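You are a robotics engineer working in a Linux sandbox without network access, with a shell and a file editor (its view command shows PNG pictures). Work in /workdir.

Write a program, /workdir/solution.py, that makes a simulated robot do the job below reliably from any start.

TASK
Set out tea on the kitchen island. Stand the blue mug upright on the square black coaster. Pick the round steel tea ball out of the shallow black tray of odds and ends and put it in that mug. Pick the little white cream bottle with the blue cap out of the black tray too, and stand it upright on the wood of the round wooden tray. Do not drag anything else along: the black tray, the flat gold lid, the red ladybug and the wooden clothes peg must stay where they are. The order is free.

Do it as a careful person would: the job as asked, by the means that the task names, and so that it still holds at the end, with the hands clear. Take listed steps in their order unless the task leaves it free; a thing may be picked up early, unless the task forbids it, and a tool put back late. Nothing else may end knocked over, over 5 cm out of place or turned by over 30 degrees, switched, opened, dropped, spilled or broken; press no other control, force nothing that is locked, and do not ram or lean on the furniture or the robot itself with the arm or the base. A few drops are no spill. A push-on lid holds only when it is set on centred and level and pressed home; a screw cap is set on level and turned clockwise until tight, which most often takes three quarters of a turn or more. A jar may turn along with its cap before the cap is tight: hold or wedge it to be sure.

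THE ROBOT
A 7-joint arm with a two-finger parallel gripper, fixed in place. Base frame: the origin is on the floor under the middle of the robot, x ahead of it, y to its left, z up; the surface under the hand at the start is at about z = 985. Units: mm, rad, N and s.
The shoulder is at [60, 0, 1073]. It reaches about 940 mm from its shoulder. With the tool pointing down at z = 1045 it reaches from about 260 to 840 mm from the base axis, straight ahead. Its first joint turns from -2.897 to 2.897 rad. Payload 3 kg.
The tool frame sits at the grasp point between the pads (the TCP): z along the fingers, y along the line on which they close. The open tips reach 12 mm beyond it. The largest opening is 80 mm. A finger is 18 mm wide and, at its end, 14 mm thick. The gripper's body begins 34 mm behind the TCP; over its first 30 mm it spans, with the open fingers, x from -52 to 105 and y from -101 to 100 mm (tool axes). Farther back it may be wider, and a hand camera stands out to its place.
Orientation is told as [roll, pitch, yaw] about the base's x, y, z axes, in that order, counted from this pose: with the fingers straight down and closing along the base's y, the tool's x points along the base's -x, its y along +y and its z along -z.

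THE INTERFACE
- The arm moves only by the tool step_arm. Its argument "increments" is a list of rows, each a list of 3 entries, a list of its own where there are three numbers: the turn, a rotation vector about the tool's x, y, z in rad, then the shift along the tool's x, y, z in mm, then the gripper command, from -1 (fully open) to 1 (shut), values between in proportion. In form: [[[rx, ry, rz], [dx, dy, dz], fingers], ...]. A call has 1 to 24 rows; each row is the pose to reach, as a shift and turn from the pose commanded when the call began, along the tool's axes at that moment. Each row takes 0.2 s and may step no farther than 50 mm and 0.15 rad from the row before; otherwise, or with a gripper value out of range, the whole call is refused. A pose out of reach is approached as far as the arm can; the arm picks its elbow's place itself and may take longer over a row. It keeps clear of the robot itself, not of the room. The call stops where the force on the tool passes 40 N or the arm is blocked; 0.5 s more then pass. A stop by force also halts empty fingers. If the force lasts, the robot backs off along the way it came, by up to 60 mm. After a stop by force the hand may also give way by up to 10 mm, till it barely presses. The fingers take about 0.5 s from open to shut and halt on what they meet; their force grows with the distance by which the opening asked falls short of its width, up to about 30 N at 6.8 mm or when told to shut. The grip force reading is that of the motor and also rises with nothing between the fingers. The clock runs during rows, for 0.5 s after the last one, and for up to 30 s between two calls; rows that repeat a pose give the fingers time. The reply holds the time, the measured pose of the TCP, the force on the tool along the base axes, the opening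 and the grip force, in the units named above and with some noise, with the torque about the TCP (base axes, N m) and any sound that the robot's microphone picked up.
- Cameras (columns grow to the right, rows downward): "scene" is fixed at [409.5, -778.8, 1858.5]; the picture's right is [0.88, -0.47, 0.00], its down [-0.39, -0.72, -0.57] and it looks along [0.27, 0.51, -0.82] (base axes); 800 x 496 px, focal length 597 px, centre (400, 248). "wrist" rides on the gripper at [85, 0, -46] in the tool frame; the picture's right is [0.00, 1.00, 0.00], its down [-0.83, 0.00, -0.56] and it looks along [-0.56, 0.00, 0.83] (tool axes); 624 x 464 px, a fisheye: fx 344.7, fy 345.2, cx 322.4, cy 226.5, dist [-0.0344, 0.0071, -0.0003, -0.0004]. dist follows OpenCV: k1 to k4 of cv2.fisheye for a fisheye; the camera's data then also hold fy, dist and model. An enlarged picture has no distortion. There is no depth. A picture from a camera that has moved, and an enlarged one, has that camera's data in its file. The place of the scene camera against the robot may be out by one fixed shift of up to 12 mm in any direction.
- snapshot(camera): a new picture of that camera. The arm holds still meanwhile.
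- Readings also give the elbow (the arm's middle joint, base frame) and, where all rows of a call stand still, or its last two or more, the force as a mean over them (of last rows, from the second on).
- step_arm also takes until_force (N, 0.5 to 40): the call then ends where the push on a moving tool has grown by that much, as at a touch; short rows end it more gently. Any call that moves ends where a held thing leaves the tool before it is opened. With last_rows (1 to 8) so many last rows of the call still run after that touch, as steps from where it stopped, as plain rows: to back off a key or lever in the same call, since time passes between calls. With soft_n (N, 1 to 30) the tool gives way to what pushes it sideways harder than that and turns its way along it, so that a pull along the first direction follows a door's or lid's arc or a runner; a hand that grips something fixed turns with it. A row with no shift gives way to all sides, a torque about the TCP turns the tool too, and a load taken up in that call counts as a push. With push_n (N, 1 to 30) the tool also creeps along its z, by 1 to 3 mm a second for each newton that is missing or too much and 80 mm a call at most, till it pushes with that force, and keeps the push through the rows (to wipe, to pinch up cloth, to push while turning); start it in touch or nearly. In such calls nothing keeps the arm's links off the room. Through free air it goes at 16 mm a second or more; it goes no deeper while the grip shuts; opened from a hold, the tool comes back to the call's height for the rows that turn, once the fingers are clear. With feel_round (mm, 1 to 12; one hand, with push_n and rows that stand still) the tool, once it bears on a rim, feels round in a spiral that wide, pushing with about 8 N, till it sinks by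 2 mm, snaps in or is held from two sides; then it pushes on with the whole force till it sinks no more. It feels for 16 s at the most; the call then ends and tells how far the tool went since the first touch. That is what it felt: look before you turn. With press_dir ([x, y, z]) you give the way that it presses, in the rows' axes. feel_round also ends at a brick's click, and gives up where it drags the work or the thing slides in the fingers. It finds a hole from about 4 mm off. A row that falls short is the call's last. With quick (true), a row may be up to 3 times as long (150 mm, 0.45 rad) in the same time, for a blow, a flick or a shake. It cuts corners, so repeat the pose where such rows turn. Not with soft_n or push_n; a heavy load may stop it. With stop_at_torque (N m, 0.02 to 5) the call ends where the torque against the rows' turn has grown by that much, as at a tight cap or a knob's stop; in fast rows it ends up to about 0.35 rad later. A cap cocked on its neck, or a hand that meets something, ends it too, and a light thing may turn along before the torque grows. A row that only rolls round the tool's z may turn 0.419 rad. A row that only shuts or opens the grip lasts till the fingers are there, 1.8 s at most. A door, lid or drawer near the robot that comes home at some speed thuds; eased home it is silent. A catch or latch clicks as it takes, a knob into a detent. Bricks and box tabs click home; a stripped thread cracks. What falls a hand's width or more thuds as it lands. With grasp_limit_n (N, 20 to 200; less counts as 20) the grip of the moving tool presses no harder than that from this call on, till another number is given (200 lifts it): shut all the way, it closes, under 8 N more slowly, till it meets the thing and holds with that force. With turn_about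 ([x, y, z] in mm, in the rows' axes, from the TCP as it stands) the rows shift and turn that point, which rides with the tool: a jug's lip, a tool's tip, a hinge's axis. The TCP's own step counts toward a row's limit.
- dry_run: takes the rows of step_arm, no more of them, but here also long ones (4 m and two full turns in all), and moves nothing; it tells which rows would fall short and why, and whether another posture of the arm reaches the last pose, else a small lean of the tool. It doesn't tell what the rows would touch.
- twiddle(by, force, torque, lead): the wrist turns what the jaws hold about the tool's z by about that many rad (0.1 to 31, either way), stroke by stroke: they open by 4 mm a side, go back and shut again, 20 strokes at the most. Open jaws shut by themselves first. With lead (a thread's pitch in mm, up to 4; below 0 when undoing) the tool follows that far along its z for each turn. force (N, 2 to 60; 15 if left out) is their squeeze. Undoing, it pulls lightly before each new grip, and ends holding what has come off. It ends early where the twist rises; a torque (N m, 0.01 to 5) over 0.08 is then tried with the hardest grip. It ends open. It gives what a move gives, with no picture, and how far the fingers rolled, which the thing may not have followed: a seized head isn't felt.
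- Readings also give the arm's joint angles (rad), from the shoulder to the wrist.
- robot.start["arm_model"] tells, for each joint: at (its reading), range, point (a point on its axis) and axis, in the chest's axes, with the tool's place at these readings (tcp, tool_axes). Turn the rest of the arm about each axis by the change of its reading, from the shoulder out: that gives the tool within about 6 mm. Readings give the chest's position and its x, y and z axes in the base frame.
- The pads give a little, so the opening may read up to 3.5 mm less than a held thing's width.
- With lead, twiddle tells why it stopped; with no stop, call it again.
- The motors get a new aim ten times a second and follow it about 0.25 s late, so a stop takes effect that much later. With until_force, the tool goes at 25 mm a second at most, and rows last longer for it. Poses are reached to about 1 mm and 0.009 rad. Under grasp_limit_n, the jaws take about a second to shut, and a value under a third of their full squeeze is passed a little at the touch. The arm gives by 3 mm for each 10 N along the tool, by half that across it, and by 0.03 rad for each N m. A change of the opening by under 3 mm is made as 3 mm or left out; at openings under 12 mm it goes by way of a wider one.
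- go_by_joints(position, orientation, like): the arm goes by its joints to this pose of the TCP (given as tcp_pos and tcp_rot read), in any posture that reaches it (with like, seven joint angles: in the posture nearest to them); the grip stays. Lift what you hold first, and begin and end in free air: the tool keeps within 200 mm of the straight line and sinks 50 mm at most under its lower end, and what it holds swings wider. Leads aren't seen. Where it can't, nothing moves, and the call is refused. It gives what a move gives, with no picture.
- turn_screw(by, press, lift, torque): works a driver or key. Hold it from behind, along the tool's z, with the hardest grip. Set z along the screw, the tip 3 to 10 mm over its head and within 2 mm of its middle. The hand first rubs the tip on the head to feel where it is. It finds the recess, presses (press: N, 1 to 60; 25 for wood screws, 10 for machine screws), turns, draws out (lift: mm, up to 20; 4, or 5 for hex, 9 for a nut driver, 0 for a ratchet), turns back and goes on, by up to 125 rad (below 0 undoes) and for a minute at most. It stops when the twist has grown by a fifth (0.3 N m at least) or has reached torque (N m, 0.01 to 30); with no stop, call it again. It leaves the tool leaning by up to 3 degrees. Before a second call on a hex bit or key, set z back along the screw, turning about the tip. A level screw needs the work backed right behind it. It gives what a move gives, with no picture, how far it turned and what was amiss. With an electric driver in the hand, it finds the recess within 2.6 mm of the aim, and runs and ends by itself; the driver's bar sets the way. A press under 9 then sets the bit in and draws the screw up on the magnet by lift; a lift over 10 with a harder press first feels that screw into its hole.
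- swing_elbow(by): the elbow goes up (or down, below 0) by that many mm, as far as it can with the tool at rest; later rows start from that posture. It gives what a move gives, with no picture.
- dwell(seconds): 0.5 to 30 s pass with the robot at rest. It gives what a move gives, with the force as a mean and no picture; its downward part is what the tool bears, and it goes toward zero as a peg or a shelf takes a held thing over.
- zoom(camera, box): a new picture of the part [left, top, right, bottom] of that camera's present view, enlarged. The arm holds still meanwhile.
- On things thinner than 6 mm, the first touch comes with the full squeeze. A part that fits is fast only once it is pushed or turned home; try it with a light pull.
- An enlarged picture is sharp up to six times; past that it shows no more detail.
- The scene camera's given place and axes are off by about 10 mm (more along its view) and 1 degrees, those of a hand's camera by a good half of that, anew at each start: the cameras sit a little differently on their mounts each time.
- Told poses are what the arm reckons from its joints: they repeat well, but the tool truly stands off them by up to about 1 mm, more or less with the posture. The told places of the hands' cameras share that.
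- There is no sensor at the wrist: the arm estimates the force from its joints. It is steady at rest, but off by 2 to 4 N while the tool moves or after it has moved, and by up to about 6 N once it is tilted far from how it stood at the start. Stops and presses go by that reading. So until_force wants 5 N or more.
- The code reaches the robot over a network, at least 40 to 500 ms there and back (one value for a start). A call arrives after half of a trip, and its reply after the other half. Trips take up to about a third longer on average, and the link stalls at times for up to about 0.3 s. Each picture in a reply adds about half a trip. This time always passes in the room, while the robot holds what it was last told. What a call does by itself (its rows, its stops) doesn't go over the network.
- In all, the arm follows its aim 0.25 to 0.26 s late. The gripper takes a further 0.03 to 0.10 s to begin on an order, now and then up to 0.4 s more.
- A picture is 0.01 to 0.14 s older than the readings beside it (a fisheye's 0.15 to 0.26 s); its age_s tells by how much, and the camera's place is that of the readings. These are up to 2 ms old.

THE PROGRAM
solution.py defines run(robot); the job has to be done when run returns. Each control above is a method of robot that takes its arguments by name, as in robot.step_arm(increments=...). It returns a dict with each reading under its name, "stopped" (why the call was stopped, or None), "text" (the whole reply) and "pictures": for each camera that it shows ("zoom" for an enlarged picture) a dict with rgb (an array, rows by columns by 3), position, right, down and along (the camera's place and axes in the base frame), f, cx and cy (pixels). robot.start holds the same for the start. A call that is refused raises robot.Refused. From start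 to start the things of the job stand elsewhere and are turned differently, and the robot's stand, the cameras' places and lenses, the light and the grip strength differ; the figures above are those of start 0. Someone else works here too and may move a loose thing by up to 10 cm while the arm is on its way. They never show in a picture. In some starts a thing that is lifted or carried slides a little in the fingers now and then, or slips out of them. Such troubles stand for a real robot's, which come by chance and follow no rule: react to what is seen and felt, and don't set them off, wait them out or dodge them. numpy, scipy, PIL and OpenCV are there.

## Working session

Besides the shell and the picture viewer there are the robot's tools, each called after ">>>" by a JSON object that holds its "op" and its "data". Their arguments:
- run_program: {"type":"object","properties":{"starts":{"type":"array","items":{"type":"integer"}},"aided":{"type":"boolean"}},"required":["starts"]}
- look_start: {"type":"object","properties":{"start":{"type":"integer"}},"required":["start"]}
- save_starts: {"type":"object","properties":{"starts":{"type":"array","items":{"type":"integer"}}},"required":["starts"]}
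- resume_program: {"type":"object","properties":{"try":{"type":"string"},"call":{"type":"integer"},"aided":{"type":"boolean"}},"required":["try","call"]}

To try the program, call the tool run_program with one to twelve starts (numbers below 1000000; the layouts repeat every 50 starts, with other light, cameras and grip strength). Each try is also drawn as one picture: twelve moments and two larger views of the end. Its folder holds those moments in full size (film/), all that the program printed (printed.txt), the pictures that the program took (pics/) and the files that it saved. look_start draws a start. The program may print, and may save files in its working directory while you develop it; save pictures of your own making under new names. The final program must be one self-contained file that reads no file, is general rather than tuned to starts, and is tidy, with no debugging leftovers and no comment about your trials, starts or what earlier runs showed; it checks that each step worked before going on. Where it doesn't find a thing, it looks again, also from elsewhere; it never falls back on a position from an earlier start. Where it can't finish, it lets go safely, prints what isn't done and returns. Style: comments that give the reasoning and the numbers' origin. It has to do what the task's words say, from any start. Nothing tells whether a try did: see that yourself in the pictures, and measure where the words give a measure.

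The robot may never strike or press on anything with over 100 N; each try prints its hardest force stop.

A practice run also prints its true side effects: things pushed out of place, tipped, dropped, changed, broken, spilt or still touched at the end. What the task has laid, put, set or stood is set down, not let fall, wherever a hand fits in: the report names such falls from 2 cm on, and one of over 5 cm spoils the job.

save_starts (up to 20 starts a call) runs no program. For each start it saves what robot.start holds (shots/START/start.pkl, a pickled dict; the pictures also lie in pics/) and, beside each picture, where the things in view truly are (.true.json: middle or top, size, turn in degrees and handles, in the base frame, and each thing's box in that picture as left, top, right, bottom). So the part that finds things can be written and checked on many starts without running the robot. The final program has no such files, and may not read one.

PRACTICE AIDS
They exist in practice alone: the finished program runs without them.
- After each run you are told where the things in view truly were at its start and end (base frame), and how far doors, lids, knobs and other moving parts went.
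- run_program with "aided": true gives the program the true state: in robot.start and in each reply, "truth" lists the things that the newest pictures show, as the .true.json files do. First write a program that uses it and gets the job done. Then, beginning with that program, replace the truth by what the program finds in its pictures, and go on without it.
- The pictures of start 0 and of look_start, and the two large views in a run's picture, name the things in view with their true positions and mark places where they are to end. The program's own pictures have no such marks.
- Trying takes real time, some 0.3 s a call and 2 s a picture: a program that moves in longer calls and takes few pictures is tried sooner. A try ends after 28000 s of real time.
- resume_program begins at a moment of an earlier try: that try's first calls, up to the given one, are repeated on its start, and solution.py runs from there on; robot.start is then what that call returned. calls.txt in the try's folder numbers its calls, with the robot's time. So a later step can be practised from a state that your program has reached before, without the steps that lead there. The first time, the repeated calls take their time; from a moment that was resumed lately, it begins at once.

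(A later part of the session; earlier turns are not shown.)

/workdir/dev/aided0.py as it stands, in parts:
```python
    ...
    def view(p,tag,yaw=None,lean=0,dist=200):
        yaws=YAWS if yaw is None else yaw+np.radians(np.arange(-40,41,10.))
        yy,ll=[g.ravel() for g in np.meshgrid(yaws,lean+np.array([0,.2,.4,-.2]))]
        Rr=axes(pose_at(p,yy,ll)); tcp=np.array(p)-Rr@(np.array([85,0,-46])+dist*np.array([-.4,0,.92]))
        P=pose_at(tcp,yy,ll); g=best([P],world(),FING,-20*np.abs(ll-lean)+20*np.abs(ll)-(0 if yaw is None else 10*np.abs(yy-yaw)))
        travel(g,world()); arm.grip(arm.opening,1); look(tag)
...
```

```bash
cd /workdir; for s in 3 9 10; do echo "== $s"; grep -vE "^(tcp_rot|wrist_torque|chest|joints allow|finger_force|   margin)" runs/008_start$s/out.txt | cut -c1-190 | head -48; done
```

```text
== 3
   held shut bottle [ 0. -0. 50.] tilt 0 z 989.0 w 17.6 t 31.0 None
   spot 48.0 [-113.  -57.]
   held lift bottle [-0.  1. 51.] tilt 0 z 1044.0 w 17.6 t 33.0 None
   held carried bottle [ 0. -0. 51.] tilt 0 z 1044.0 w 17.6 t 36.2 None
   held set bottle [-0. -0. 51.] tilt 0 z 1016.0 w 17.6 t 39.4 stopped in row 11: the force on the tool changed by as much as was asked; the commanded po
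   held shut ball [-1.  1.  6.] tilt 0 z 989.0 w 39.2 t 49.5 None
SHORT time_s: 51.4
tcp_pos: [228.8, 405.5, 1070.9]
ft_force: [0.1, -0.6, -0.9]
gripper_width: 0.0
joint angles: [0.593, -0.386, 0.546, 2.421, 0.227, 1.059, -0.049]
elbow: [-8.0, 6.1, 1391.9]
stopped in row 4: the held thing left the tool; the commanded pose is now the measured one [-1.2        -1.5        -0.1         0.002      -0.007      -0.00319755]
   held lift ball [ 1. 16. 65.] tilt 116 z 973.0 w 0.0 t 51.4 stopped in row 4: the held thing left the tool; the commanded pose is now the measured one
LOST
   held shut ball [-2.  0.  7.] tilt 116 z 973.0 w 36.1 t 57.6 None
   held lift ball [-2.  1.  8.] tilt 116 z 1028.0 w 36.1 t 59.3 None
   held over ball [-2.  1.  8.] tilt 105 z 1078.0 w 35.8 t 63.6 None
   held in ball [-2.  1.  8.] tilt 105 z 1033.0 w 35.8 t 67.9 stopped in row 17: the force on the tool changed by as much as was asked; the commanded po
  !! moved let go ball [429.0, 683.0, 1064.0] -> [440.0, 685.0, 1008.0] 159.0 114
   plan [23. 27. 47. 27. -1.] [  27.   80.   80. -115.]
   held shut mug [30. 43. 22.] tilt 0 z 985.0 w 6.7 t 79.4 None
  !! moved lift ball [441.0, 685.0, 1008.0] -> [442.0, 685.0, 1064.0] 160.0 116
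   held lift mug [30. 42. 23.] tilt 2 z 1039.0 w 6.4 t 81.2 None
  !! moved carried ball [442.0, 685.0, 1064.0] -> [139.0, 724.0, 1063.0] 162.0 114
   held carried mug [31. 42. 25.] tilt 3 z 1036.0 w 6.2 t 84.3 None
  !! moved set ball [139.0, 724.0, 1063.0] -> [139.0, 725.0, 1049.0] 162.0 114
   held set mug [31. 41. 25.] tilt 2 z 1022.0 w 6.2 t 87.3 stopped in row 6: the force on the tool changed by as much as was asked; the commanded pos
== 9
SHORT time_s: 26.0
tcp_pos: [676.2, 544.8, 1201.5]
ft_force: [-2.2, -1.3, -1.3]
gripper_width: 79.9
joint angles: [0.646, 0.894, 0.253, 0.508, -0.23, 1.353, 0.075]
elbow: [284.0, 195.0, 1209.0]
out of reach, approached as far as the arm can: row 18 (row 18: the arm is stretched; short by 16.0 mm and 0.0 rad)
 -1.00000000e-03 -2.13170080e-03]
   held shut bottle [ 0.  0. 49.] tilt 0 z 989.0 w 17.5 t 34.0 None
   spot 29.0 [-120.   35.]
SHORT time_s: 36.1
tcp_pos: [470.9, 352.8, 1150.4]
ft_force: [0.0, -1.3, -0.7]
gripper_width: 0.0
joint angles: [0.312, -0.072, 0.384, 1.943, 0.031, 1.26, -0.012]
elbow: [102.1, 46.1, 1393.9]
stopped in row 4: the held thing left the tool; the commanded pose is now the measured one [-1.00000000e-01 -2.00000000e-01 -6.60000000e+00  3.00000000e-03
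 -6.00000000e-03 -1.31700798e-04]
   held lift bottle [-0. -1. 98.] tilt 0 z 989.0 w 0.0 t 36.1 stopped in row 4: the held thing left the tool; the commanded pose is now the measured one
LOST
   held shut bottle [-0. -0. 49.] tilt 0 z 989.0 w 17.4 t 43.6 None
   spot 29.0 [-120.   35.]
   held lift bottle [-1. -0. 50.] tilt 0 z 1044.0 w 17.4 t 45.8 None
   held carried bottle [-0. -0. 50.] tilt 0 z 1045.0 w 17.4 t 49.9 None
   held set bottle [ 0.  0. 50.] tilt 0 z 1016.0 w 17.4 t 53.2 stopped in row 11: the force on the tool changed by as much as was asked; the commanded po
   held shut ball [-0.  0.  7.] tilt 0 z 989.0 w 37.7 t 65.4 None
   held lift ball [-0. -0.  7.] tilt 0 z 1044.0 w 37.7 t 67.3 None
   held over ball [0. 0. 8.] tilt 40 z 1076.0 w 37.2 t 72.2 None
   held in ball [-0.  1.  8.] tilt 40 z 1041.0 w 37.2 t 76.3 stopped in row 15: the force on the tool changed by as much as was asked; the commanded po
  !! moved let go ball [721.0, 583.0, 1073.0] -> [722.0, 575.0, 1009.0] -16.0 63
   plan [21. 42. 42. 46.  1.] [ 40.  70. 120.  36.]
   held shut mug [ 22. -56.  31.] tilt 1 z 984.0 w 6.3 t 88.7 None
  !! moved lift ball [720.0, 575.0, 1009.0] -> [719.0, 574.0, 1066.0] -15.0 62
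   held lift mug [ 23. -56.  31.] tilt 2 z 1040.0 w 6.2 t 90.8 None
  !! moved carried ball [719.0, 574.0, 1066.0] -> [242.0, 548.0, 1067.0] 35.0 62
   held carried mug [ 22. -55.  31.] tilt 1 z 1041.0 w 6.2 t 95.3 None
  !! moved set ball [242.0, 548.0, 1067.0] -> [241.0, 548.0, 1049.0] 35.0 62
   held set mug [ 23. -56.  31.] tilt 1 z 1023.0 w 6.2 t 98.8 stopped in row 7: the force on the tool changed by as much as was asked; the commanded pos
== 10
SHORT time_s: 24.4
tcp_pos: [517.1, 686.9, 1192.2]
ft_force: [-1.2, 1.9, 2.5]
gripper_width: 80.1
joint angles: [0.866, 0.951, 0.463, 0.456, -0.459, 1.382, 0.208]
elbow: [225.9, 252.1, 1196.9]
out of reach, approached as far as the arm can: row 9 (row 9: the arm is stretched; short by 28.0 mm and 0.017 rad)
  0.00000000e+00 -1.36646260e-02]
   held shut bottle [-0. -0. 49.] tilt 0 z 989.0 w 17.4 t 30.8 None
   spot -20.0 [-120.  -35.]
   held lift bottle [-0.  1. 51.] tilt 0 z 1044.0 w 17.4 t 32.7 None
SHORT time_s: 36.6
tcp_pos: [229.0, 726.0, 1155.7]
ft_force: [-1.1, 0.2, 1.4]
gripper_width: 17.4
joint angles: [1.222, 0.866, 0.346, 0.557, -0.262, 1.744, 0.382]
elbow: [133.0, 283.1, 1219.0]
out of reach, approached as far as the arm can: row 12 (row 12: the arm is stretched; short by 16.0 mm and 0.0 rad)
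  1.00000000e-03 -2.41975512e-02]
   held carried bottle [ 0.  1. 50.] tilt 1 z 1043.0 w 17.4 t 36.6 None
   held set bottle [-0.  1. 49.] tilt 0 z 1016.0 w 17.4 t 40.8 stopped in row 17: the force on the tool changed by as much as was asked; the commanded po
SHORT time_s: 44.1
tcp_pos: [198.6, 745.1, 1128.5]
ft_force: [0.9, -1.0, 0.7]
gripper_width: 49.4
joint angles: [1.319, 0.93, 0.218, 0.497, -0.175, 1.721, 0.382]
elbow: [118.1, 297.0, 1197.0]
out of reach, approached as far as the arm can: row 1 (row 1: the arm is stretched; short by 16.0 mm and 0.0 rad)
  0.0000000e+00 -5.1975512e-03]
  !! moved pre_ball bottle [199.0, 744.0, 1078.0] -> [129.0, 358.0, 1001.0] -143.0 81
  !! moved at_ball bottle [129.0, 358.0, 1001.0] -> [-97.0, 330.0, 18.0] 118.0 96
  !! moved shut bottle [-97.0, 330.0, 18.0] -> [-82.0, 241.0, 17.0] 98.0 90
   held shut ball [1. 1. 9.] tilt 0 z 989.0 w 39.3 t 50.3 None
   held lift ball [1. 1. 8.] tilt 0 z 1044.0 w 39.3 t 51.9 None
  !! moved over bottle [-82.0, 241.0, 17.0] -> [-83.0, 246.0, 17.0] 98.0 90
   held over ball [2. 1. 8.] tilt 40 z 1077.0 w 39.3 t 55.5 None
   held in ball [2. 0. 8.] tilt 40 z 1041.0 w 39.3 t 59.2 stopped in row 14: the force on the tool changed by as much as was asked; the commanded po
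  !! moved let go ball [576.0, 722.0, 1073.0] -> [576.0, 711.0, 1009.0] 0.0 63
   plan [21. 30. 34. 30.  1.] [ 40.  80. 110. -59.]
   held shut mug [ 36. -40.  19.] tilt 0 z 985.0 w 6.5 t 69.6 None
  !! moved lift ball [575.0, 713.0, 1009.0] -> [573.0, 715.0, 1061.0] 0.0 64
   held lift mug [ 38. -39.  23.] tilt 2 z 1034.0 w 6.5 t 71.4 None
  !! moved carried ball [573.0, 715.0, 1061.0] -> [340.0, 791.0, 1062.0] 30.0 65
   held carried mug [ 38. -40.  23.] tilt 2 z 1035.0 w 6.5 t 74.0 None
  !! moved set ball [340.0, 791.0, 1062.0] -> [340.0, 791.0, 1049.0] 30.0 65
   held set mug [ 38. -39.  24.] tilt 2 z 1022.0 w 6.5 t 76.9 stopped in row 6: the force on the tool changed by as much as was asked; the commanded pos
```

```bash
cd /workdir; cat > dev/colors.py <<'E'
import pickle,json,numpy as np,cv2,glob
def samp(im,u,r=2):
    x,y=int(round(u[0])),int(round(u[1])); 
    if not(r<=x<im.shape[1]-r and r<=y<im.shape[0]-r): return None
    return np.median(im[y-r:y+r+1,x-r:x+r+1].reshape(-1,3),0)
def pin(pic,P):
    d=np.array(P)-pic['position']; z=d@pic['along']
    return np.stack([pic['cx']+pic['f']*(d@pic['right'])/z,pic['cy']+pic['f']*(d@pic['down'])/z],-1)
def f(c):
    if c is None: return ' '*15
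    c=c+6; return '%3d %+.2f %+.2f'%(c.max()-6,np.log(c[0]/c[1]),np.log(c[2]/c[1]))
names=['mug','cap','bug','lid','vase','wood','candle','coaster','tray','mat','table']
print('  ',*['%-17s'%n for n in names])
for s in range(20):
    pic=pickle.load(open(f'shots/{s}/start.pkl','rb'))['pictures']['scene']; im=pic['rgb']
    T={o['name']:o for o in json.load(open(f'shots/{s}/pics/000_scene.true.json'))['things']}
    b=T['black drip tray']; y=np.radians(b['yaw']); R=np.array([[np.cos(y),-np.sin(y)],[np.sin(y),np.cos(y)]]); c=np.array(b['centre'][:2])
    co=T['canning lid']; bx=co['box']; off=np.array([(bx[0]+bx[2])/2,(bx[1]+bx[3])/2])-pin(pic,co['centre'])
    h=np.radians(T['mug']['yaw']); m=np.array(T['mug']['centre'][:2])-19.5*np.array([np.cos(h),np.sin(h)]); tc=pic['position'][:2]-m; tc/=np.linalg.norm(tc)
    W=lambda x,y,z:np.r_[c+R@[x,y],z]
    pts=[np.r_[m+40*tc,1035],W(83,10,1106),W(40,28,1003),W(-62,0,992),W(201,391,1110),W(20,380,1016),W(103,447,1080),T['slate coaster']['centre'],W(-20,-40,989),W(20,220,988),W(100,130,985)]
    print('%2d'%s,*[f(samp(im,pin(pic,p)+off))+' |' for p in pts])
E
python3 dev/colors.py; python3 - <<'E'
import pickle
L=pickle.load(open('/workdir/runs/007_start1/log.pkl','rb'))
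print([o for l in L for o in l[1]['truth'] if 'candle' in o['name']][:1]); print([l[0] for l in L])
E
```

```text
   mug               cap               bug               lid               vase              wood              candle            coaster           tray              mat               table            
 0 191 -0.19 +0.25 | 176 -0.09 +0.20 | 200 +1.12 -0.05 | 202 +0.19 -0.53 | 254 +0.30 -0.31 | 195 +0.20 -0.18 | 247 +0.10 -0.13 |  66 +0.10 +0.00 |  82 +0.07 -0.05 | 192 +0.01 +0.00 |  97 +0.16 -0.02 |
 1  98 -0.12 +0.25 | 183 -0.20 +0.29 | 224 +0.09 -0.05 | 187 +0.14 -0.47 | 183 +0.45 -0.39 | 195 +0.15 -0.14 | 231 +0.06 -0.06 |  72 +0.05 +0.05 |  59 +0.05 +0.05 | 201 -0.03 +0.01 | 100 +0.28 -0.09 |
 2 166 -0.31 +0.37 | 194 -0.29 +0.33 | 207 +0.92 +0.01 | 169 +0.12 -0.48 | 205 +0.32 -0.24 | 197 +0.10 -0.12 | 211 +0.01 +0.02 |  77 +0.00 +0.06 |  49 +0.00 +0.06 | 219 -0.07 +0.03 |  88 +0.16 -0.04 |
 3 176 -0.20 +0.21 | 172 -0.26 +0.34 | 225 +0.99 -0.01 | 186 +0.16 -0.49 | 235 +0.36 -0.34 | 200 +0.16 -0.15 | 236 +0.08 -0.06 |  73 +0.08 +0.04 |  59 +0.03 +0.02 | 211 -0.01 +0.01 | 126 +0.16 -0.03 |
 4 165 -0.21 +0.19 | 160 -0.20 +0.24 | 193 +0.99 -0.08 | 180 +0.16 -0.56 | 225 +0.29 -0.32 | 177 +0.16 -0.20 | 217 +0.06 -0.14 |  63 +0.09 -0.03 |  57 +0.03 -0.03 | 176 -0.02 -0.03 | 108 +0.14 -0.10 |
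 5 128 -0.16 +0.32 | 191 -0.16 +0.26 | 221 +1.06 -0.05 | 198 +0.19 -0.50 | 240 +0.39 -0.32 | 207 +0.19 -0.17 | 255 +0.03 -0.10 |  76 +0.09 +0.01 |  65 +0.06 -0.02 | 214 +0.01 +0.00 | 131 +0.17 -0.04 |
 6 149 -0.23 +0.24 | 162 -0.25 +0.26 | 230 +0.86 -0.04 | 182 +0.12 -0.49 | 208 +0.39 -0.37 | 240 +0.08 -0.12 | 255 +0.00 +0.00 | 106 +0.00 +0.01 |  56 -0.03 +0.02 | 253 -0.06 +0.00 | 117 +0.16 -0.05 |
 7 126 -0.23 +0.29 | 151 -0.14 +0.27 | 209 +0.95 -0.02 | 228 +0.20 -0.53 | 203 +0.48 -0.36 | 199 +0.20 -0.18 | 254 +0.06 -0.13 |  74 +0.09 +0.03 |  60 +0.08 -0.03 | 201 +0.01 -0.00 | 121 +0.17 -0.02 |
 8  99 -0.24 +0.26 | 185 -0.23 +0.29 | 214 +1.05 -0.01 | 182 +0.16 -0.49 | 185 +0.46 -0.40 | 201 +0.15 -0.15 | 193 +0.11 -0.07 |  70 +0.04 +0.04 |  55 +0.03 +0.03 | 210 -0.02 +0.00 | 102 +0.16 -0.03 |
 9 121 -0.06 +0.24 | 221 -0.08 +0.16 | 251 +0.79 -0.03 | 253 +0.15 -0.41 | 210 +0.49 -0.38 | 237 +0.17 -0.14 | 255 +0.04 -0.03 |  99 +0.09 +0.01 | 112 +0.07 +0.00 | 243 +0.04 -0.00 | 177 +0.15 -0.04 |
10 153 -0.24 +0.22 | 203 -0.22 +0.27 | 232 +0.94 -0.04 | 231 +0.08 -0.44 | 222 +0.35 -0.36 | 212 +0.10 -0.15 | 254 -0.03 -0.07 |  79 +0.01 +0.02 |  78 -0.01 +0.00 | 227 -0.05 +0.01 | 132 +0.08 -0.02 |
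11 118 -0.22 +0.27 | 106 -0.33 +0.41 | 194 +0.83 -0.01 | 188 +0.12 -0.43 | 143 +0.46 -0.42 | 214 +0.10 -0.12 | 254 -0.02 -0.07 |  94 +0.02 +0.02 |  61 -0.02 +0.02 | 219 -0.05 +0.01 | 142 +0.11 -0.03 |
12 124 -0.16 +0.27 | 117 -0.32 +0.43 | 235 +0.86 +0.01 | 241 +0.14 -0.43 | 187 +0.48 -0.37 | 224 +0.15 -0.13 | 201 +0.11 -0.04 |  92 +0.05 +0.03 |  70 +0.04 +0.04 | 232 -0.00 +0.00 | 108 +0.32 -0.17 |
13 200 -0.34 +0.30 | 189 -0.39 +0.35 | 188 +0.87 +0.02 | 174 +0.08 -0.45 | 220 +0.23 -0.22 | 168 +0.07 -0.11 | 221 -0.02 -0.06 |  66 -0.02 +0.10 |  54 -0.06 +0.07 | 193 -0.11 +0.05 |  81 +0.25 -0.33 |
14 147 -0.24 +0.29 | 201 -0.25 +0.31 | 240 +0.96 +0.01 | 184 +0.13 -0.49 | 194 +0.39 -0.33 | 237 +0.08 -0.09 | 255 +0.02 -0.00 | 104 +0.00 +0.08 |  73 -0.01 +0.03 | 253 -0.07 +0.04 | 207 +0.02 -0.02 |
15 158 -0.19 +0.22 | 167 -0.23 +0.29 | 255 +0.00 +0.00 | 225 +0.17 -0.50 | 245 +0.38 -0.39 | 230 +0.17 -0.17 | 252 +0.05 -0.08 |  89 +0.08 -0.01 |  86 +0.06 -0.02 | 235 +0.01 -0.01 | 121 +0.25 -0.11 |
16 104 -0.17 +0.28 | 101 -0.30 +0.44 | 212 +0.83 -0.03 | 235 +0.11 -0.37 | 169 +0.48 -0.39 | 197 +0.15 -0.16 | 178 +0.11 -0.06 |  78 +0.07 +0.03 |  74 +0.06 -0.01 | 205 -0.00 +0.00 | 131 +0.12 -0.03 |
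17                 | 224 -0.21 +0.23 | 252 +0.80 -0.03 | 233 +0.11 -0.49 | 204 +0.39 -0.33 | 239 +0.09 -0.14 | 255 +0.00 -0.02 |  94 +0.01 +0.02 |  91 -0.02 +0.02 | 245 -0.04 +0.00 | 161 +0.07 -0.04 |
18 119 -0.21 +0.27 | 111 -0.27 +0.42 | 217 +0.99 +0.01 | 190 +0.12 -0.45 | 168 +0.43 -0.37 | 215 +0.10 -0.11 | 251 -0.01 -0.01 |  93 +0.03 +0.03 |  57 -0.02 +0.07 | 234 -0.03 +0.03 | 112 +0.15 -0.02 |
19 141 -0.23 +0.27 | 131 -0.30 +0.40 | 252 +0.00 -0.02 | 181 +0.15 -0.47 | 226 +0.38 -0.34 | 225 +0.12 -0.12 | 198 +0.11 -0.07 |  88 +0.03 +0.05 |  73 +0.01 +0.04 | 226 -0.04 +0.02 | 128 +0.11 +0.01 |
[{'name': 'jar candle', 'centre': [604.0, 564.0, 1063.0], 'size': [90.0, 90.0, 95.0], 'yaw': -4.0, 'tilt': 0, 'foot_top_z': [1016.0, 1111.0]}]
['start', 'cal0', 'cal1', 'cal2', 'wood', 'mug', 'pre_bottle', 'at_bottle', 'shut', 'lift', 'carried', 'set', 'left', 'pre_ball', 'at_ball', 'shut', 'lift', 'over', 'in', 'let go', 'pre_mug', 'at_mug', 'shut', 'lift', 'carried', 'set', 'left', 'end', 'end']
```

```bash
cd /workdir; cat > dev/vis0.py <<'E'
import cv2, numpy as np
from collections import namedtuple
from scipy.ndimage import map_coordinates
from scipy.optimize import least_squares
from scipy.spatial.transform import Rotation
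TABLE,WOOD,COASTER_TOP,FLOOR=985.,1016.,1024.,989.
UP=np.array([0,0,1.])
def unit(v): return v/np.maximum(np.linalg.norm(v,axis=-1,keepdims=True),1e-9)
def dot(a,b): return (a*b).sum(-1)
def heading(a): return np.stack([np.cos(a),np.sin(a),np.zeros_like(a)],-1)
def colour_cast(rgb):
    px=cv2.GaussianBlur(rgb,(0,0),1.5)[::2,::2].reshape(-1,3).astype(float)
    px=px[px.max(1)<248]; px=px[px.mean(1)>np.percentile(px.mean(1),50)]
    L=np.log(px+8); L-=L[:,1:2]; cast=np.zeros(3)
    for width in (.1,.07,.05,.05):
        w=np.exp(-.5*((L-cast)**2).sum(1)/width**2); cast=w@L/w.sum()
    return cast
class View:
    def __init__(s,picture,cast,mount):
        s.pic=picture; s.mount=mount
        s.told_eye=np.array(picture['position'],float); s.told_axes=np.array([picture[k] for k in('right','down','along')],float)
        s.focal=np.array([picture['f'],picture.get('fy',picture['f'])]); s.centre=np.array([picture['cx'],picture['cy']]); s.dist=picture.get('dist')
        rgb=cv2.GaussianBlur(picture['rgb'].astype(np.float32),(0,0),.7)
        r,g,b=np.moveaxis(np.log(rgb+8)-cast.astype(np.float32),2,0)
        light=(r+g+b)/3
        s.ch={'light':light,'dark':-light,
          'blue':np.clip(np.minimum(b-r,3*np.minimum(g-r+.02,b-g)),-.05,.6),
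          'red':np.clip(r-np.maximum(g,b)-.3,0,1),
          'gold':np.clip(np.minimum(g-b,g-b-2*(r-g-.2)),0,1),
          'orange':np.clip(np.minimum(r-g,g-b),0,1),
          'warm':np.clip(r-b,0,.3)+np.minimum(light-np.percentile(light,85)+.25,0)*.5,
          'white':light-2*np.abs(r-b-.08)}
    @property
    def eye(s): return s.told_eye+s.mount[:3]@s.told_axes
    @property
    def axes(s): return Rotation.from_rotvec(s.mount[3:]).as_matrix()@s.told_axes
    def bend(s,t): return t*(1+sum(k*t**(2*i+2) for i,k in enumerate(s.dist)))
    def project(s,P):
        d=(P-s.eye)@s.axes.T; off=np.hypot(d[...,0],d[...,1])+1e-9
        scale=1/np.maximum(d[...,2],1e-3) if s.dist is None else s.bend(np.minimum(np.arctan2(off,d[...,2]),1.5))/off
        return d[...,:2]*scale[...,None]*s.focal+s.centre-.5*OFF
    def ray(s,px):
        u=(np.asarray(px)-s.centre)/s.focal
        if s.dist is not None:
            r=np.hypot(*u)+1e-9; t=np.linspace(0,1.5,200); u=u/r*np.tan(np.interp(r,s.bend(t),t))
        return unit(np.r_[u,1]@s.axes)
    def on_level(s,px,z):
        d=s.ray(px); return s.eye+d*(z-s.eye[2])/min(d[2],-.05)
    def read(s,ch,P):
        u=s.project(P); return map_coordinates(s.ch[ch],[u[...,1],u[...,0]],order=1,cval=np.nan)
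    def pixel_size(s,p): return np.linalg.norm(p-s.eye)/s.focal[0]
OFF=0
def prism(corners,normals,low,high):
    def outline(q,eye):
        x,y=heading(q[...,3:4]),heading(q[...,3:4]+np.pi/2)
        P=q[...,None,:3]+corners[:,:1]*x+corners[:,1:]*y; n=normals[:,:1]*x+normals[:,1:]*y
        P=P+np.where(dot(eye-P,n)>0,low,high)[...,None]*UP
        return P,unit(np.cross(np.cross(UP,n),eye-P))
    return outline
def disc(r,low,high,n=24,inward=False):
    d=heading(np.arange(n)*2*np.pi/n)[:,:2]; f=prism(r*d,d,low,high)
    if not inward: return f
    def outline(q,eye):
        P,M=f(q,eye); return P,-M
    return outline
def slab(l,w,low,high,n=8):
    t=np.linspace(-.4,.4,n); one=np.ones(n)/2
    c=np.vstack([np.c_[t,one],np.c_[t,-one],np.c_[one,t],np.c_[-one,t]])*[l,w]
    return prism(c,np.repeat([[0,1],[0,-1],[1,0],[-1,0]],n,0),low,high)
def flanks(r,low,high,n):
    def outline(q,eye):
        to=(eye-q[...,None,:3])*[1,1,0]; c=np.minimum(r/np.maximum(np.linalg.norm(to,axis=-1,keepdims=True),1e-6),1)
        M=c*unit(to)+np.repeat([1,-1],n)[:,None]*np.sqrt(1-c*c)*unit(np.cross(UP,to))
        return q[...,None,:3]+r*M+np.where(c<1,np.tile(np.linspace(low,high,n),2)[:,None],high)*UP,M
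    return outline
def sphere(r,height,n=24):
    a=np.arange(n)[:,None]*2*np.pi/n
    def outline(q,eye):
        c=q[...,None,:3]+height*UP; to=unit(eye-c); u=unit(np.cross([1,.1,0],to)); M=np.cos(a)*u+np.sin(a)*np.cross(to,u)
        return c+r*M,M
    return outline
def joined(*parts):
    def outline(q,eye):
        P,M=zip(*[f(q,eye) for f in parts]); return np.concatenate(P,-2),np.concatenate(M,-2)
    return outline
Look=namedtuple('Look','outline channel contrast gap height period')
LOOKS={
 'mug':Look(joined(disc(36,92,92,32,True),flanks(40,20,80,4)),'blue',.15,1.7,92,0),
 'bottle':Look(joined(disc(9,105,125,16),flanks(9,109,121,2)),'blue',.2,2,115,0),
 'ball':Look(sphere(20.5,20),'light',.45,2.5,20,0),
 'lid':Look(disc(33.7,2,2),'gold',.2,4,2,0),
 'ladybug':Look(sphere(15,4),'red',.25,4,4,0),
 'coaster':Look(slab(90,90,0,8),'dark',.5,4,4,np.pi/2),
 'tray':Look(slab(220,130,12,25,10),'dark',.4,4,25,np.pi),
 'wood':Look(disc(165,17,31,48),'warm',.12,8,31,0),
 'vase':Look(joined(flanks(40,25,145,9),disc(37,3,160,8)),'orange',.12,8,90,0),
 'candle':Look(joined(flanks(45,20,85,5),disc(44,3,94,16)),'white',.15,6,50,0),
}
def match(view,look,q,gap=None):
    P,M=look.outline(q,view.eye); gap=max(gap or look.gap,1.1*view.pixel_size(P.reshape(-1,3)[0]))
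    c=view.read(look.channel,P-gap*M)-view.read(look.channel,P+gap*M)
    return np.nan_to_num(np.clip(c/look.contrast,-.5,1)).mean(-1)
def refine(views,look,q,free=None):
    free=free or ([0,1,3] if look.period else [0,1]); q=np.array(q,float)
    for reach in (2,1.2,1):
        A,b,w=[],[],[]
        for v in views:
            P,M=look.outline(q,v.eye); px=v.pixel_size(P.mean(0)); span=max(reach*look.gap,2.5*px)
            t=np.linspace(-span,span,25); h=max(px,span/5)
            S=P[:,None]+t[:,None]*M[:,None]
            drop=np.nan_to_num(v.read(look.channel,S-h*M[:,None])-v.read(look.channel,S+h*M[:,None]))
            top=drop.max(1); peak=np.maximum(drop-.7*top[:,None],0)*(np.abs(t-t[drop.argmax(1)][:,None])<=2*h)+1e-12
            b.append(peak@t/peak.sum(1)); w.append(np.clip(top/look.contrast-.2,0,1))
            A.append(np.stack([dot(M,look.outline(q+1e-3*np.eye(4)[k],v.eye)[0]-P)*1e3 if k==3 else M[:,k] for k in free],1))
        A,b,w0=np.vstack(A),np.concatenate(b),np.concatenate(w); A=np.clip(A,-300,300); w=w0
        for _ in range(5):
            d=np.linalg.solve(A.T@(A*w[:,None])+.05*np.eye(len(free)),A.T@(w*b)); e=b-A@d
            w=w0/(1+(e/max(1.5*np.median(np.abs(e)),.2))**2)**2
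        q[free]+=d
    return q
def search(views,name,around,radius,z):
    look=LOOKS[name]; step=look.gap*1.2; t=np.arange(-radius,radius+step/2,step)
    yaws=np.arange(0,look.period,np.radians(5)) if look.period else [0]
    q=np.stack(np.meshgrid(around[0]+t,around[1]+t,z,yaws),-1).reshape(-1,4); q=q[np.hypot(*(q[:,:2]-around[:2]).T)<=radius+step]
    sc=np.concatenate([sum(match(v,look,part) for v in views) for part in np.array_split(q,len(q)//4000+1)])
    q=refine(views,look,q[sc.argmax()])
    return q,np.mean([match(v,look,q) for v in views])
E
cat > dev/t_vis.py <<'E'
import sys,pickle,glob,json,time; sys.path.insert(0,'dev')
from vis0 import *
NAMES={'mug':'mug','slate coaster':'coaster','tea ball':'ball','miniature bottle':'bottle','canning lid':'lid','ladybug magnet':'ladybug','black drip tray':'tray','wooden turntable tray':'wood','orange vase':'vase','jar candle':'candle'}
def truth(things):
    T={}
    for o in things:
        n=NAMES.get(o['name'])
        if not n: continue
        y=np.radians(o['yaw']); c=np.array(o['centre'][:2],float)
        if n=='mug': c-=19.5*np.array([np.cos(y),np.sin(y)])
        if n=='ladybug': c-=3.5*np.array([-np.sin(y),np.cos(y)])
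        z=o['centre'][2]-20 if n=='ball' else 985 if n=='wood' else o['foot_top_z'][0]
        T[n]=np.r_[c,z,y]
    if 'wood' in T:
        w=T['wood']; y=w[3]+np.radians(4); R=np.array([[np.cos(y),-np.sin(y)],[np.sin(y),np.cos(y)]])
        T.setdefault('vase',np.r_[w[:2]+R@[70,-10],1016,0]); T.setdefault('candle',np.r_[w[:2]+R@[-27,42],1016,0])
    return T
if __name__=='__main__':
  print('   ',*['%-13s'%n for n in LOOKS])
  for s in range(20):
    st=pickle.load(open(f'shots/{s}/start.pkl','rb')); pic=st['pictures'][sys.argv[1]]
    T=truth(json.load(open(f'shots/{s}/pics/000_scene.true.json'))['things'])
    cast=colour_cast(pic['rgb']); v=View(pic,cast,np.zeros(6)); out=[]; t0=time.time()
    for n in LOOKS:
        q,sc=search([v],n,T[n],{'mug':60,'bottle':60}.get(n,90),T[n][2]); out.append('%4.0f%4.0f %.2f|'%(*(q-T[n])[:2],sc))
    print('%2d'%s,*out,cast[[0,2]].round(2),round(time.time()-t0,1))
E
python3 dev/t_vis.py scene;python3 dev/t_vis.py wrist
```

```text
    mug           bottle        ball          lid           ladybug       coaster       tray          wood          vase          candle       
 0    8   5 0.94|    6   9 0.98|    5   9 0.73|    4  11 0.90|    9  13 0.79|   11  12 1.00|   -4  -2 0.63|   10  11 0.83|    7   7 0.91|   11  15 0.97| [ 0.09 -0.03] 1.1
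 1  -16   4 0.92|  -30   6 0.93|   27  37 0.72|  -39   7 0.96|  -29   4 0.47|  -29  14 1.00|  -32   1 0.56|  -27  12 0.73|  -26  14 0.94|  -38  24 0.65| [ 0.09 -0.01] 1.0
 2    7  13 0.90|   -1  14 1.00|    0  16 0.76|   -1  15 1.00|    1  15 0.98|    2  22 0.99|   18   9 0.59|    5  22 0.80|    7  21 0.97|   -3  27 0.97| [0.02 0.  ] 0.9
 3    3  -3 0.96|    1  -2 1.00|   31  86 0.75|    1  -3 1.00|    2  -2 0.99|    3  -1 0.99|    5  -7 0.67|    4  -4 0.82|    5  -7 0.99|    3  -3 0.77| [ 0.04 -0.01] 1.0
 4   -1   7 0.96|    0   6 0.99|    3   3 0.90|    3   3 1.00|    2   4 0.93|   -0   4 0.99|   -2  -3 0.74|   -1   1 0.86|   -4  -3 0.96|   -1  -1 0.88| [ 0.03 -0.04] 0.9
 5  -21 -20 0.98|  -25 -24 1.00|  -22 -25 0.79|  -26 -29 1.00|  -23 -29 0.68|  -27 -25 0.99|  -13 -29 0.63|  -28 -27 0.85|  -25 -26 0.93|  -27 -28 0.90| [ 0.12 -0.04] 1.0
 6   26  15 0.92|   29  10 1.00|   27  10 1.00|   29  12 1.00|   23  17 0.89|   26  11 0.68|   27  18 0.75|   25   9 0.78|   22  10 0.85|   28   9 0.57| [ 0.05 -0.03] 0.9
 7   13   1 0.97|   14   3 1.00|   14   1 0.52|   12   2 1.00|   12   6 0.93|   14   6 0.99|   11  -1 0.66|   13   4 0.76|   13   4 1.00|   14  10 1.00| [ 0.09 -0.03] 0.9
 8  -11  -6 0.81|  -18   2 1.00|   -5  73 0.58|  -28  -4 0.91|  -17  -2 0.80|  -22  12 0.99|   -3  11 0.33|  -11  12 0.72|  -11  13 0.91|  -31  18 0.94| [ 0.08 -0.02] 1.0
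 9    3 -12 0.94|    2 -10 1.00|   39  66 0.86|    4 -10 0.87|    2  -9 1.00|    6 -11 0.95|    9 -14 0.95|    5 -11 0.72|    7 -15 0.92|    9  -8 0.69| [ 0.12 -0.03] 1.0
10    0   5 0.99|   -2   9 1.00|   52  73 0.67|   -1  11 0.82|   -2  11 1.00|    2  12 0.99|   11   4 0.51|    5  12 0.82|    6   8 1.00|    4  14 0.74| [ 0.05 -0.02] 1.0
11   10 -34 0.88|    5 -37 1.00|    4 -40 0.73|    1 -43 0.72|    4 -27 0.75|    4 -24 0.50|    3 -25 0.86|    3 -22 0.80|    3 -20 0.90|    4 -26 0.81| [ 0.05 -0.02] 1.0
12   11   9 0.96|    6  14 1.00|   10  35 0.56|    5  15 1.00|    5  14 0.98|    9  20 0.99|    6   8 0.81|    8  18 0.83|    9  17 0.94|    9  28 0.57| [ 0.09 -0.  ] 0.9
13   -4   1 0.98|   -2  -1 1.00|   53  61 0.68|    3  -1 0.96|   -1  -0 0.97|    1  -7 0.83|   14  -7 0.30|    2  -9 0.79|    1 -14 0.99|    7 -17 1.00| [-0.03  0.03] 0.9
14   -1   6 0.90|    6  -5 1.00|   71 -50 0.73|    7  -6 1.00|    6  -4 0.96|    4  -9 1.00|    3   7 0.86|    4  -4 0.35|    4 -16 0.79|    3 -11 0.70| [ 0.01 -0.01] 1.1
15   -3 -15 1.00|   -2 -15 1.00|   -4 -17 0.64|   -6 -20 0.99|    0 -17 0.44|   -3 -15 1.00|    8 -20 0.72|   -2 -17 0.83|   -0 -16 0.91|    5   5 0.58| [ 0.06 -0.06] 1.0
16   -9 -23 0.94|    3 -18 1.00|  -84 -34 0.50|    3  -7 0.61|    7 -16 0.85|    8 -22 0.98|   -3   0 0.25|   10 -16 0.71|    8 -20 0.93|   17 -29 0.82| [ 0.1  -0.03] 1.0
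17    1 -15 0.87|    4 -19 0.98|   70   8 0.79|    4 -22 1.00|    6 -22 0.55|    2 -25 0.94|   11 -29 0.79|    1 -24 0.73|   -0 -32 0.97|   -3 -33 0.89| [ 0.04 -0.02] 1.0
18   24  12 0.93|   24   4 1.00|   25   5 0.88|   25   4 1.00|   25  12 0.86|   22   9 1.00|   27  12 0.77|   22   7 0.82|   21   7 0.89|   22   4 0.93| [ 0.06 -0.01] 1.0
19  -11  17 0.99|  -17  18 1.00|   73  25 0.73|  -15  17 0.85|  -11  14 0.34|  -14  26 1.00|   -6  -2 0.83|  -14  22 0.79|  -14  24 0.91|  -23  34 0.93| [ 0.07 -0.01] 1.1
    mug           bottle        ball          lid           ladybug       coaster       tray          wood          vase          candle       
 0   -8   7 0.68|   -5  -1 0.97|   -2  -3 0.74|   -0  -5 1.00|   -2   0 0.85|  -13  -5 0.77|    1  -4 0.53|  -15  -2 0.47|  -21  -7 0.98|  -25 -11 0.88| [0.04 0.02] 1.3
 1   28 -12 0.21|   15  -9 1.00|   11  -8 0.67|    7  -4 0.86|   10  -4 0.98|   10   1 0.98|    1  -3 0.89|    6   0 0.68|    6   2 0.90|   11   2 0.64| [ 0.07 -0.  ] 1.1
 2  -24   7 0.61|  -52 -29 0.16|   -9  13 0.73|   -9  15 0.99|  -15  17 0.89|   -8   5 0.84|  -19  14 0.83|   -5   5 0.60|   -0   9 0.86|   -7   0 0.88| [0.02 0.02] 1.1
 3   -9 -12 0.89|   -4  -4 1.00|   51  76 0.65|   -7  -3 0.29|   -7  -4 0.89|   -6 -10 0.38|  -11  -6 0.44|   -7 -13 0.13|   75 -51 0.04|   78 -54 0.00| [0.03 0.02] 1.1
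 4    7  -3 0.94|    5  -7 1.00|    1  -5 0.90|   -2  -4 0.72|   -0  -2 0.85|    3   1 0.98|   -3  -4 0.77|   -1   0 0.80|   -2  -1 0.65|   -2  -1 1.00| [ 0.07 -0.06] 1.1
 5  -17  -8 0.79|    2  -7 1.00|    6  -6 0.69|   -5  -6 0.99|   -5  -3 0.93|   -0  -1 0.98|  -16 -12 0.72|   -1  -2 0.53|    3   0 0.52|    1  -1 0.50| [ 0.06 -0.03] 1.1
 6    2  -7 0.95|    6  -4 1.00|   85  23 0.50|   89   5 0.07|    3  -3 0.92|   33 -27 0.16|   25  85 0.36|   97 -33 0.06|  -42 -90 0.00|  -32 -90 0.00| [ 0.14 -0.07] 1.2
 7    0   6 0.92|    3   3 1.00|   93  15 0.71|   83 -26 0.09|    3   8 0.92|    4   4 0.99|   -1   5 0.47|    4   3 0.56|    2   1 0.65|    6 -63 0.36| [0.04 0.  ] 1.1
 8   17  -4 0.91|   25   1 1.00|   19  -2 0.69|    6  -3 0.89|    9  -1 0.98|    4  10 0.90|   -1  -2 0.88|   -1   7 0.78|    1  12 0.74|   12  24 0.89| [0.01 0.04] 1.0
 9    1  -5 0.33|   -1  -2 0.91|   -4  -2 0.59|   -6  -2 0.85|   -5  -2 0.97|   -3  -1 0.97|   -4  -1 0.89|   -3   1 0.31|   -3  -1 0.54|   -3   3 0.42| [0.04 0.01] 1.2
10   -1  -4 0.62|   22  12 0.47|   -1  -0 0.76|    0   4 0.96|   -5   3 0.89|   16 -90 0.02|   -6  -8 0.95|   31 -85 0.04|  -42 -90 0.00|  -32 -90 0.00| [ 0.09 -0.05] 1.1
11   -2   2 0.52|    0   3 1.00|   -0  38 0.46|    0   3 1.00|   -1   6 0.86|   -1   2 0.94|   -4   4 0.65|   -2   0 0.54|   -4  -4 0.69|  -11 -69 0.30| [ 0.08 -0.  ] 1.1
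12    2   9 0.87|    6   2 1.00|   96   9 0.65|    7   2 0.92|    4   8 1.00|    3   7 0.99|   -1   7 0.49|    3   7 0.66|    2   5 0.98|    2  13 0.71| [0.08 0.01] 1.2
13    7   1 0.86|   16  -5 0.90|  -60 -18 0.62|    4  -0 0.97|   -1   7 0.64|    2   4 1.00|   -2  10 0.54|   -1   6 0.71|   69  46 0.57|    5   6 0.88| [0.06 0.02] 1.1
14    3  -5 0.93|    2  -2 1.00|   67 -54 0.50|   -2   3 0.81|    1   1 1.00|    7   2 0.99|   -1  -5 0.82|    3   3 0.79|    8   2 0.74|   12   9 0.69| [0.04 0.02] 1.0
15   -5  -4 0.84|    1  -1 1.00|    0  -1 0.82|   -2  -2 0.67|   -3  -2 0.98|   -2  -3 0.89|   -3  -1 0.93|   -4  -4 0.37|   -5 -10 0.15|   -1  -6 0.31| [ 0.06 -0.04] 1.1
16   -7  -6 0.93|   -3  -3 1.00|   15  47 0.65|   -9  -2 0.92|   -9  -4 0.45|   -0  -9 0.70|  -16  -5 0.91|   -2  -3 0.59|   95  18 0.20|   41 -19 0.64| [ 0.08 -0.03] 1.1
17   -4   0 0.89|    2   1 1.00|   52  34 0.50|   -2  -3 0.58|   -0   5 0.85|    1   3 0.96|    3   1 0.86|   -1   2 0.56|   -2  -2 0.79|   -1  13 0.40| [ 0.1  -0.01] 1.2
18  -19   1 0.96|   -3   2 1.00|   -5  39 0.52|   -2   0 0.96|   -7   7 0.87|   -5   3 0.92|   -2   2 0.60|   -6   2 0.60|   -7  -4 0.92|   -5   1 0.52| [ 0.1  -0.03] 1.1
19   -4 -14 0.96|   -5 -14 1.00|   -8 -11 0.83|   -9 -12 1.00|   -9  -9 0.96|   -4  -7 0.99|   -6 -10 0.87|   -8  -9 0.77|   -6  -9 0.98|   -7  -7 1.00| [ 0.09 -0.  ] 1.2
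```

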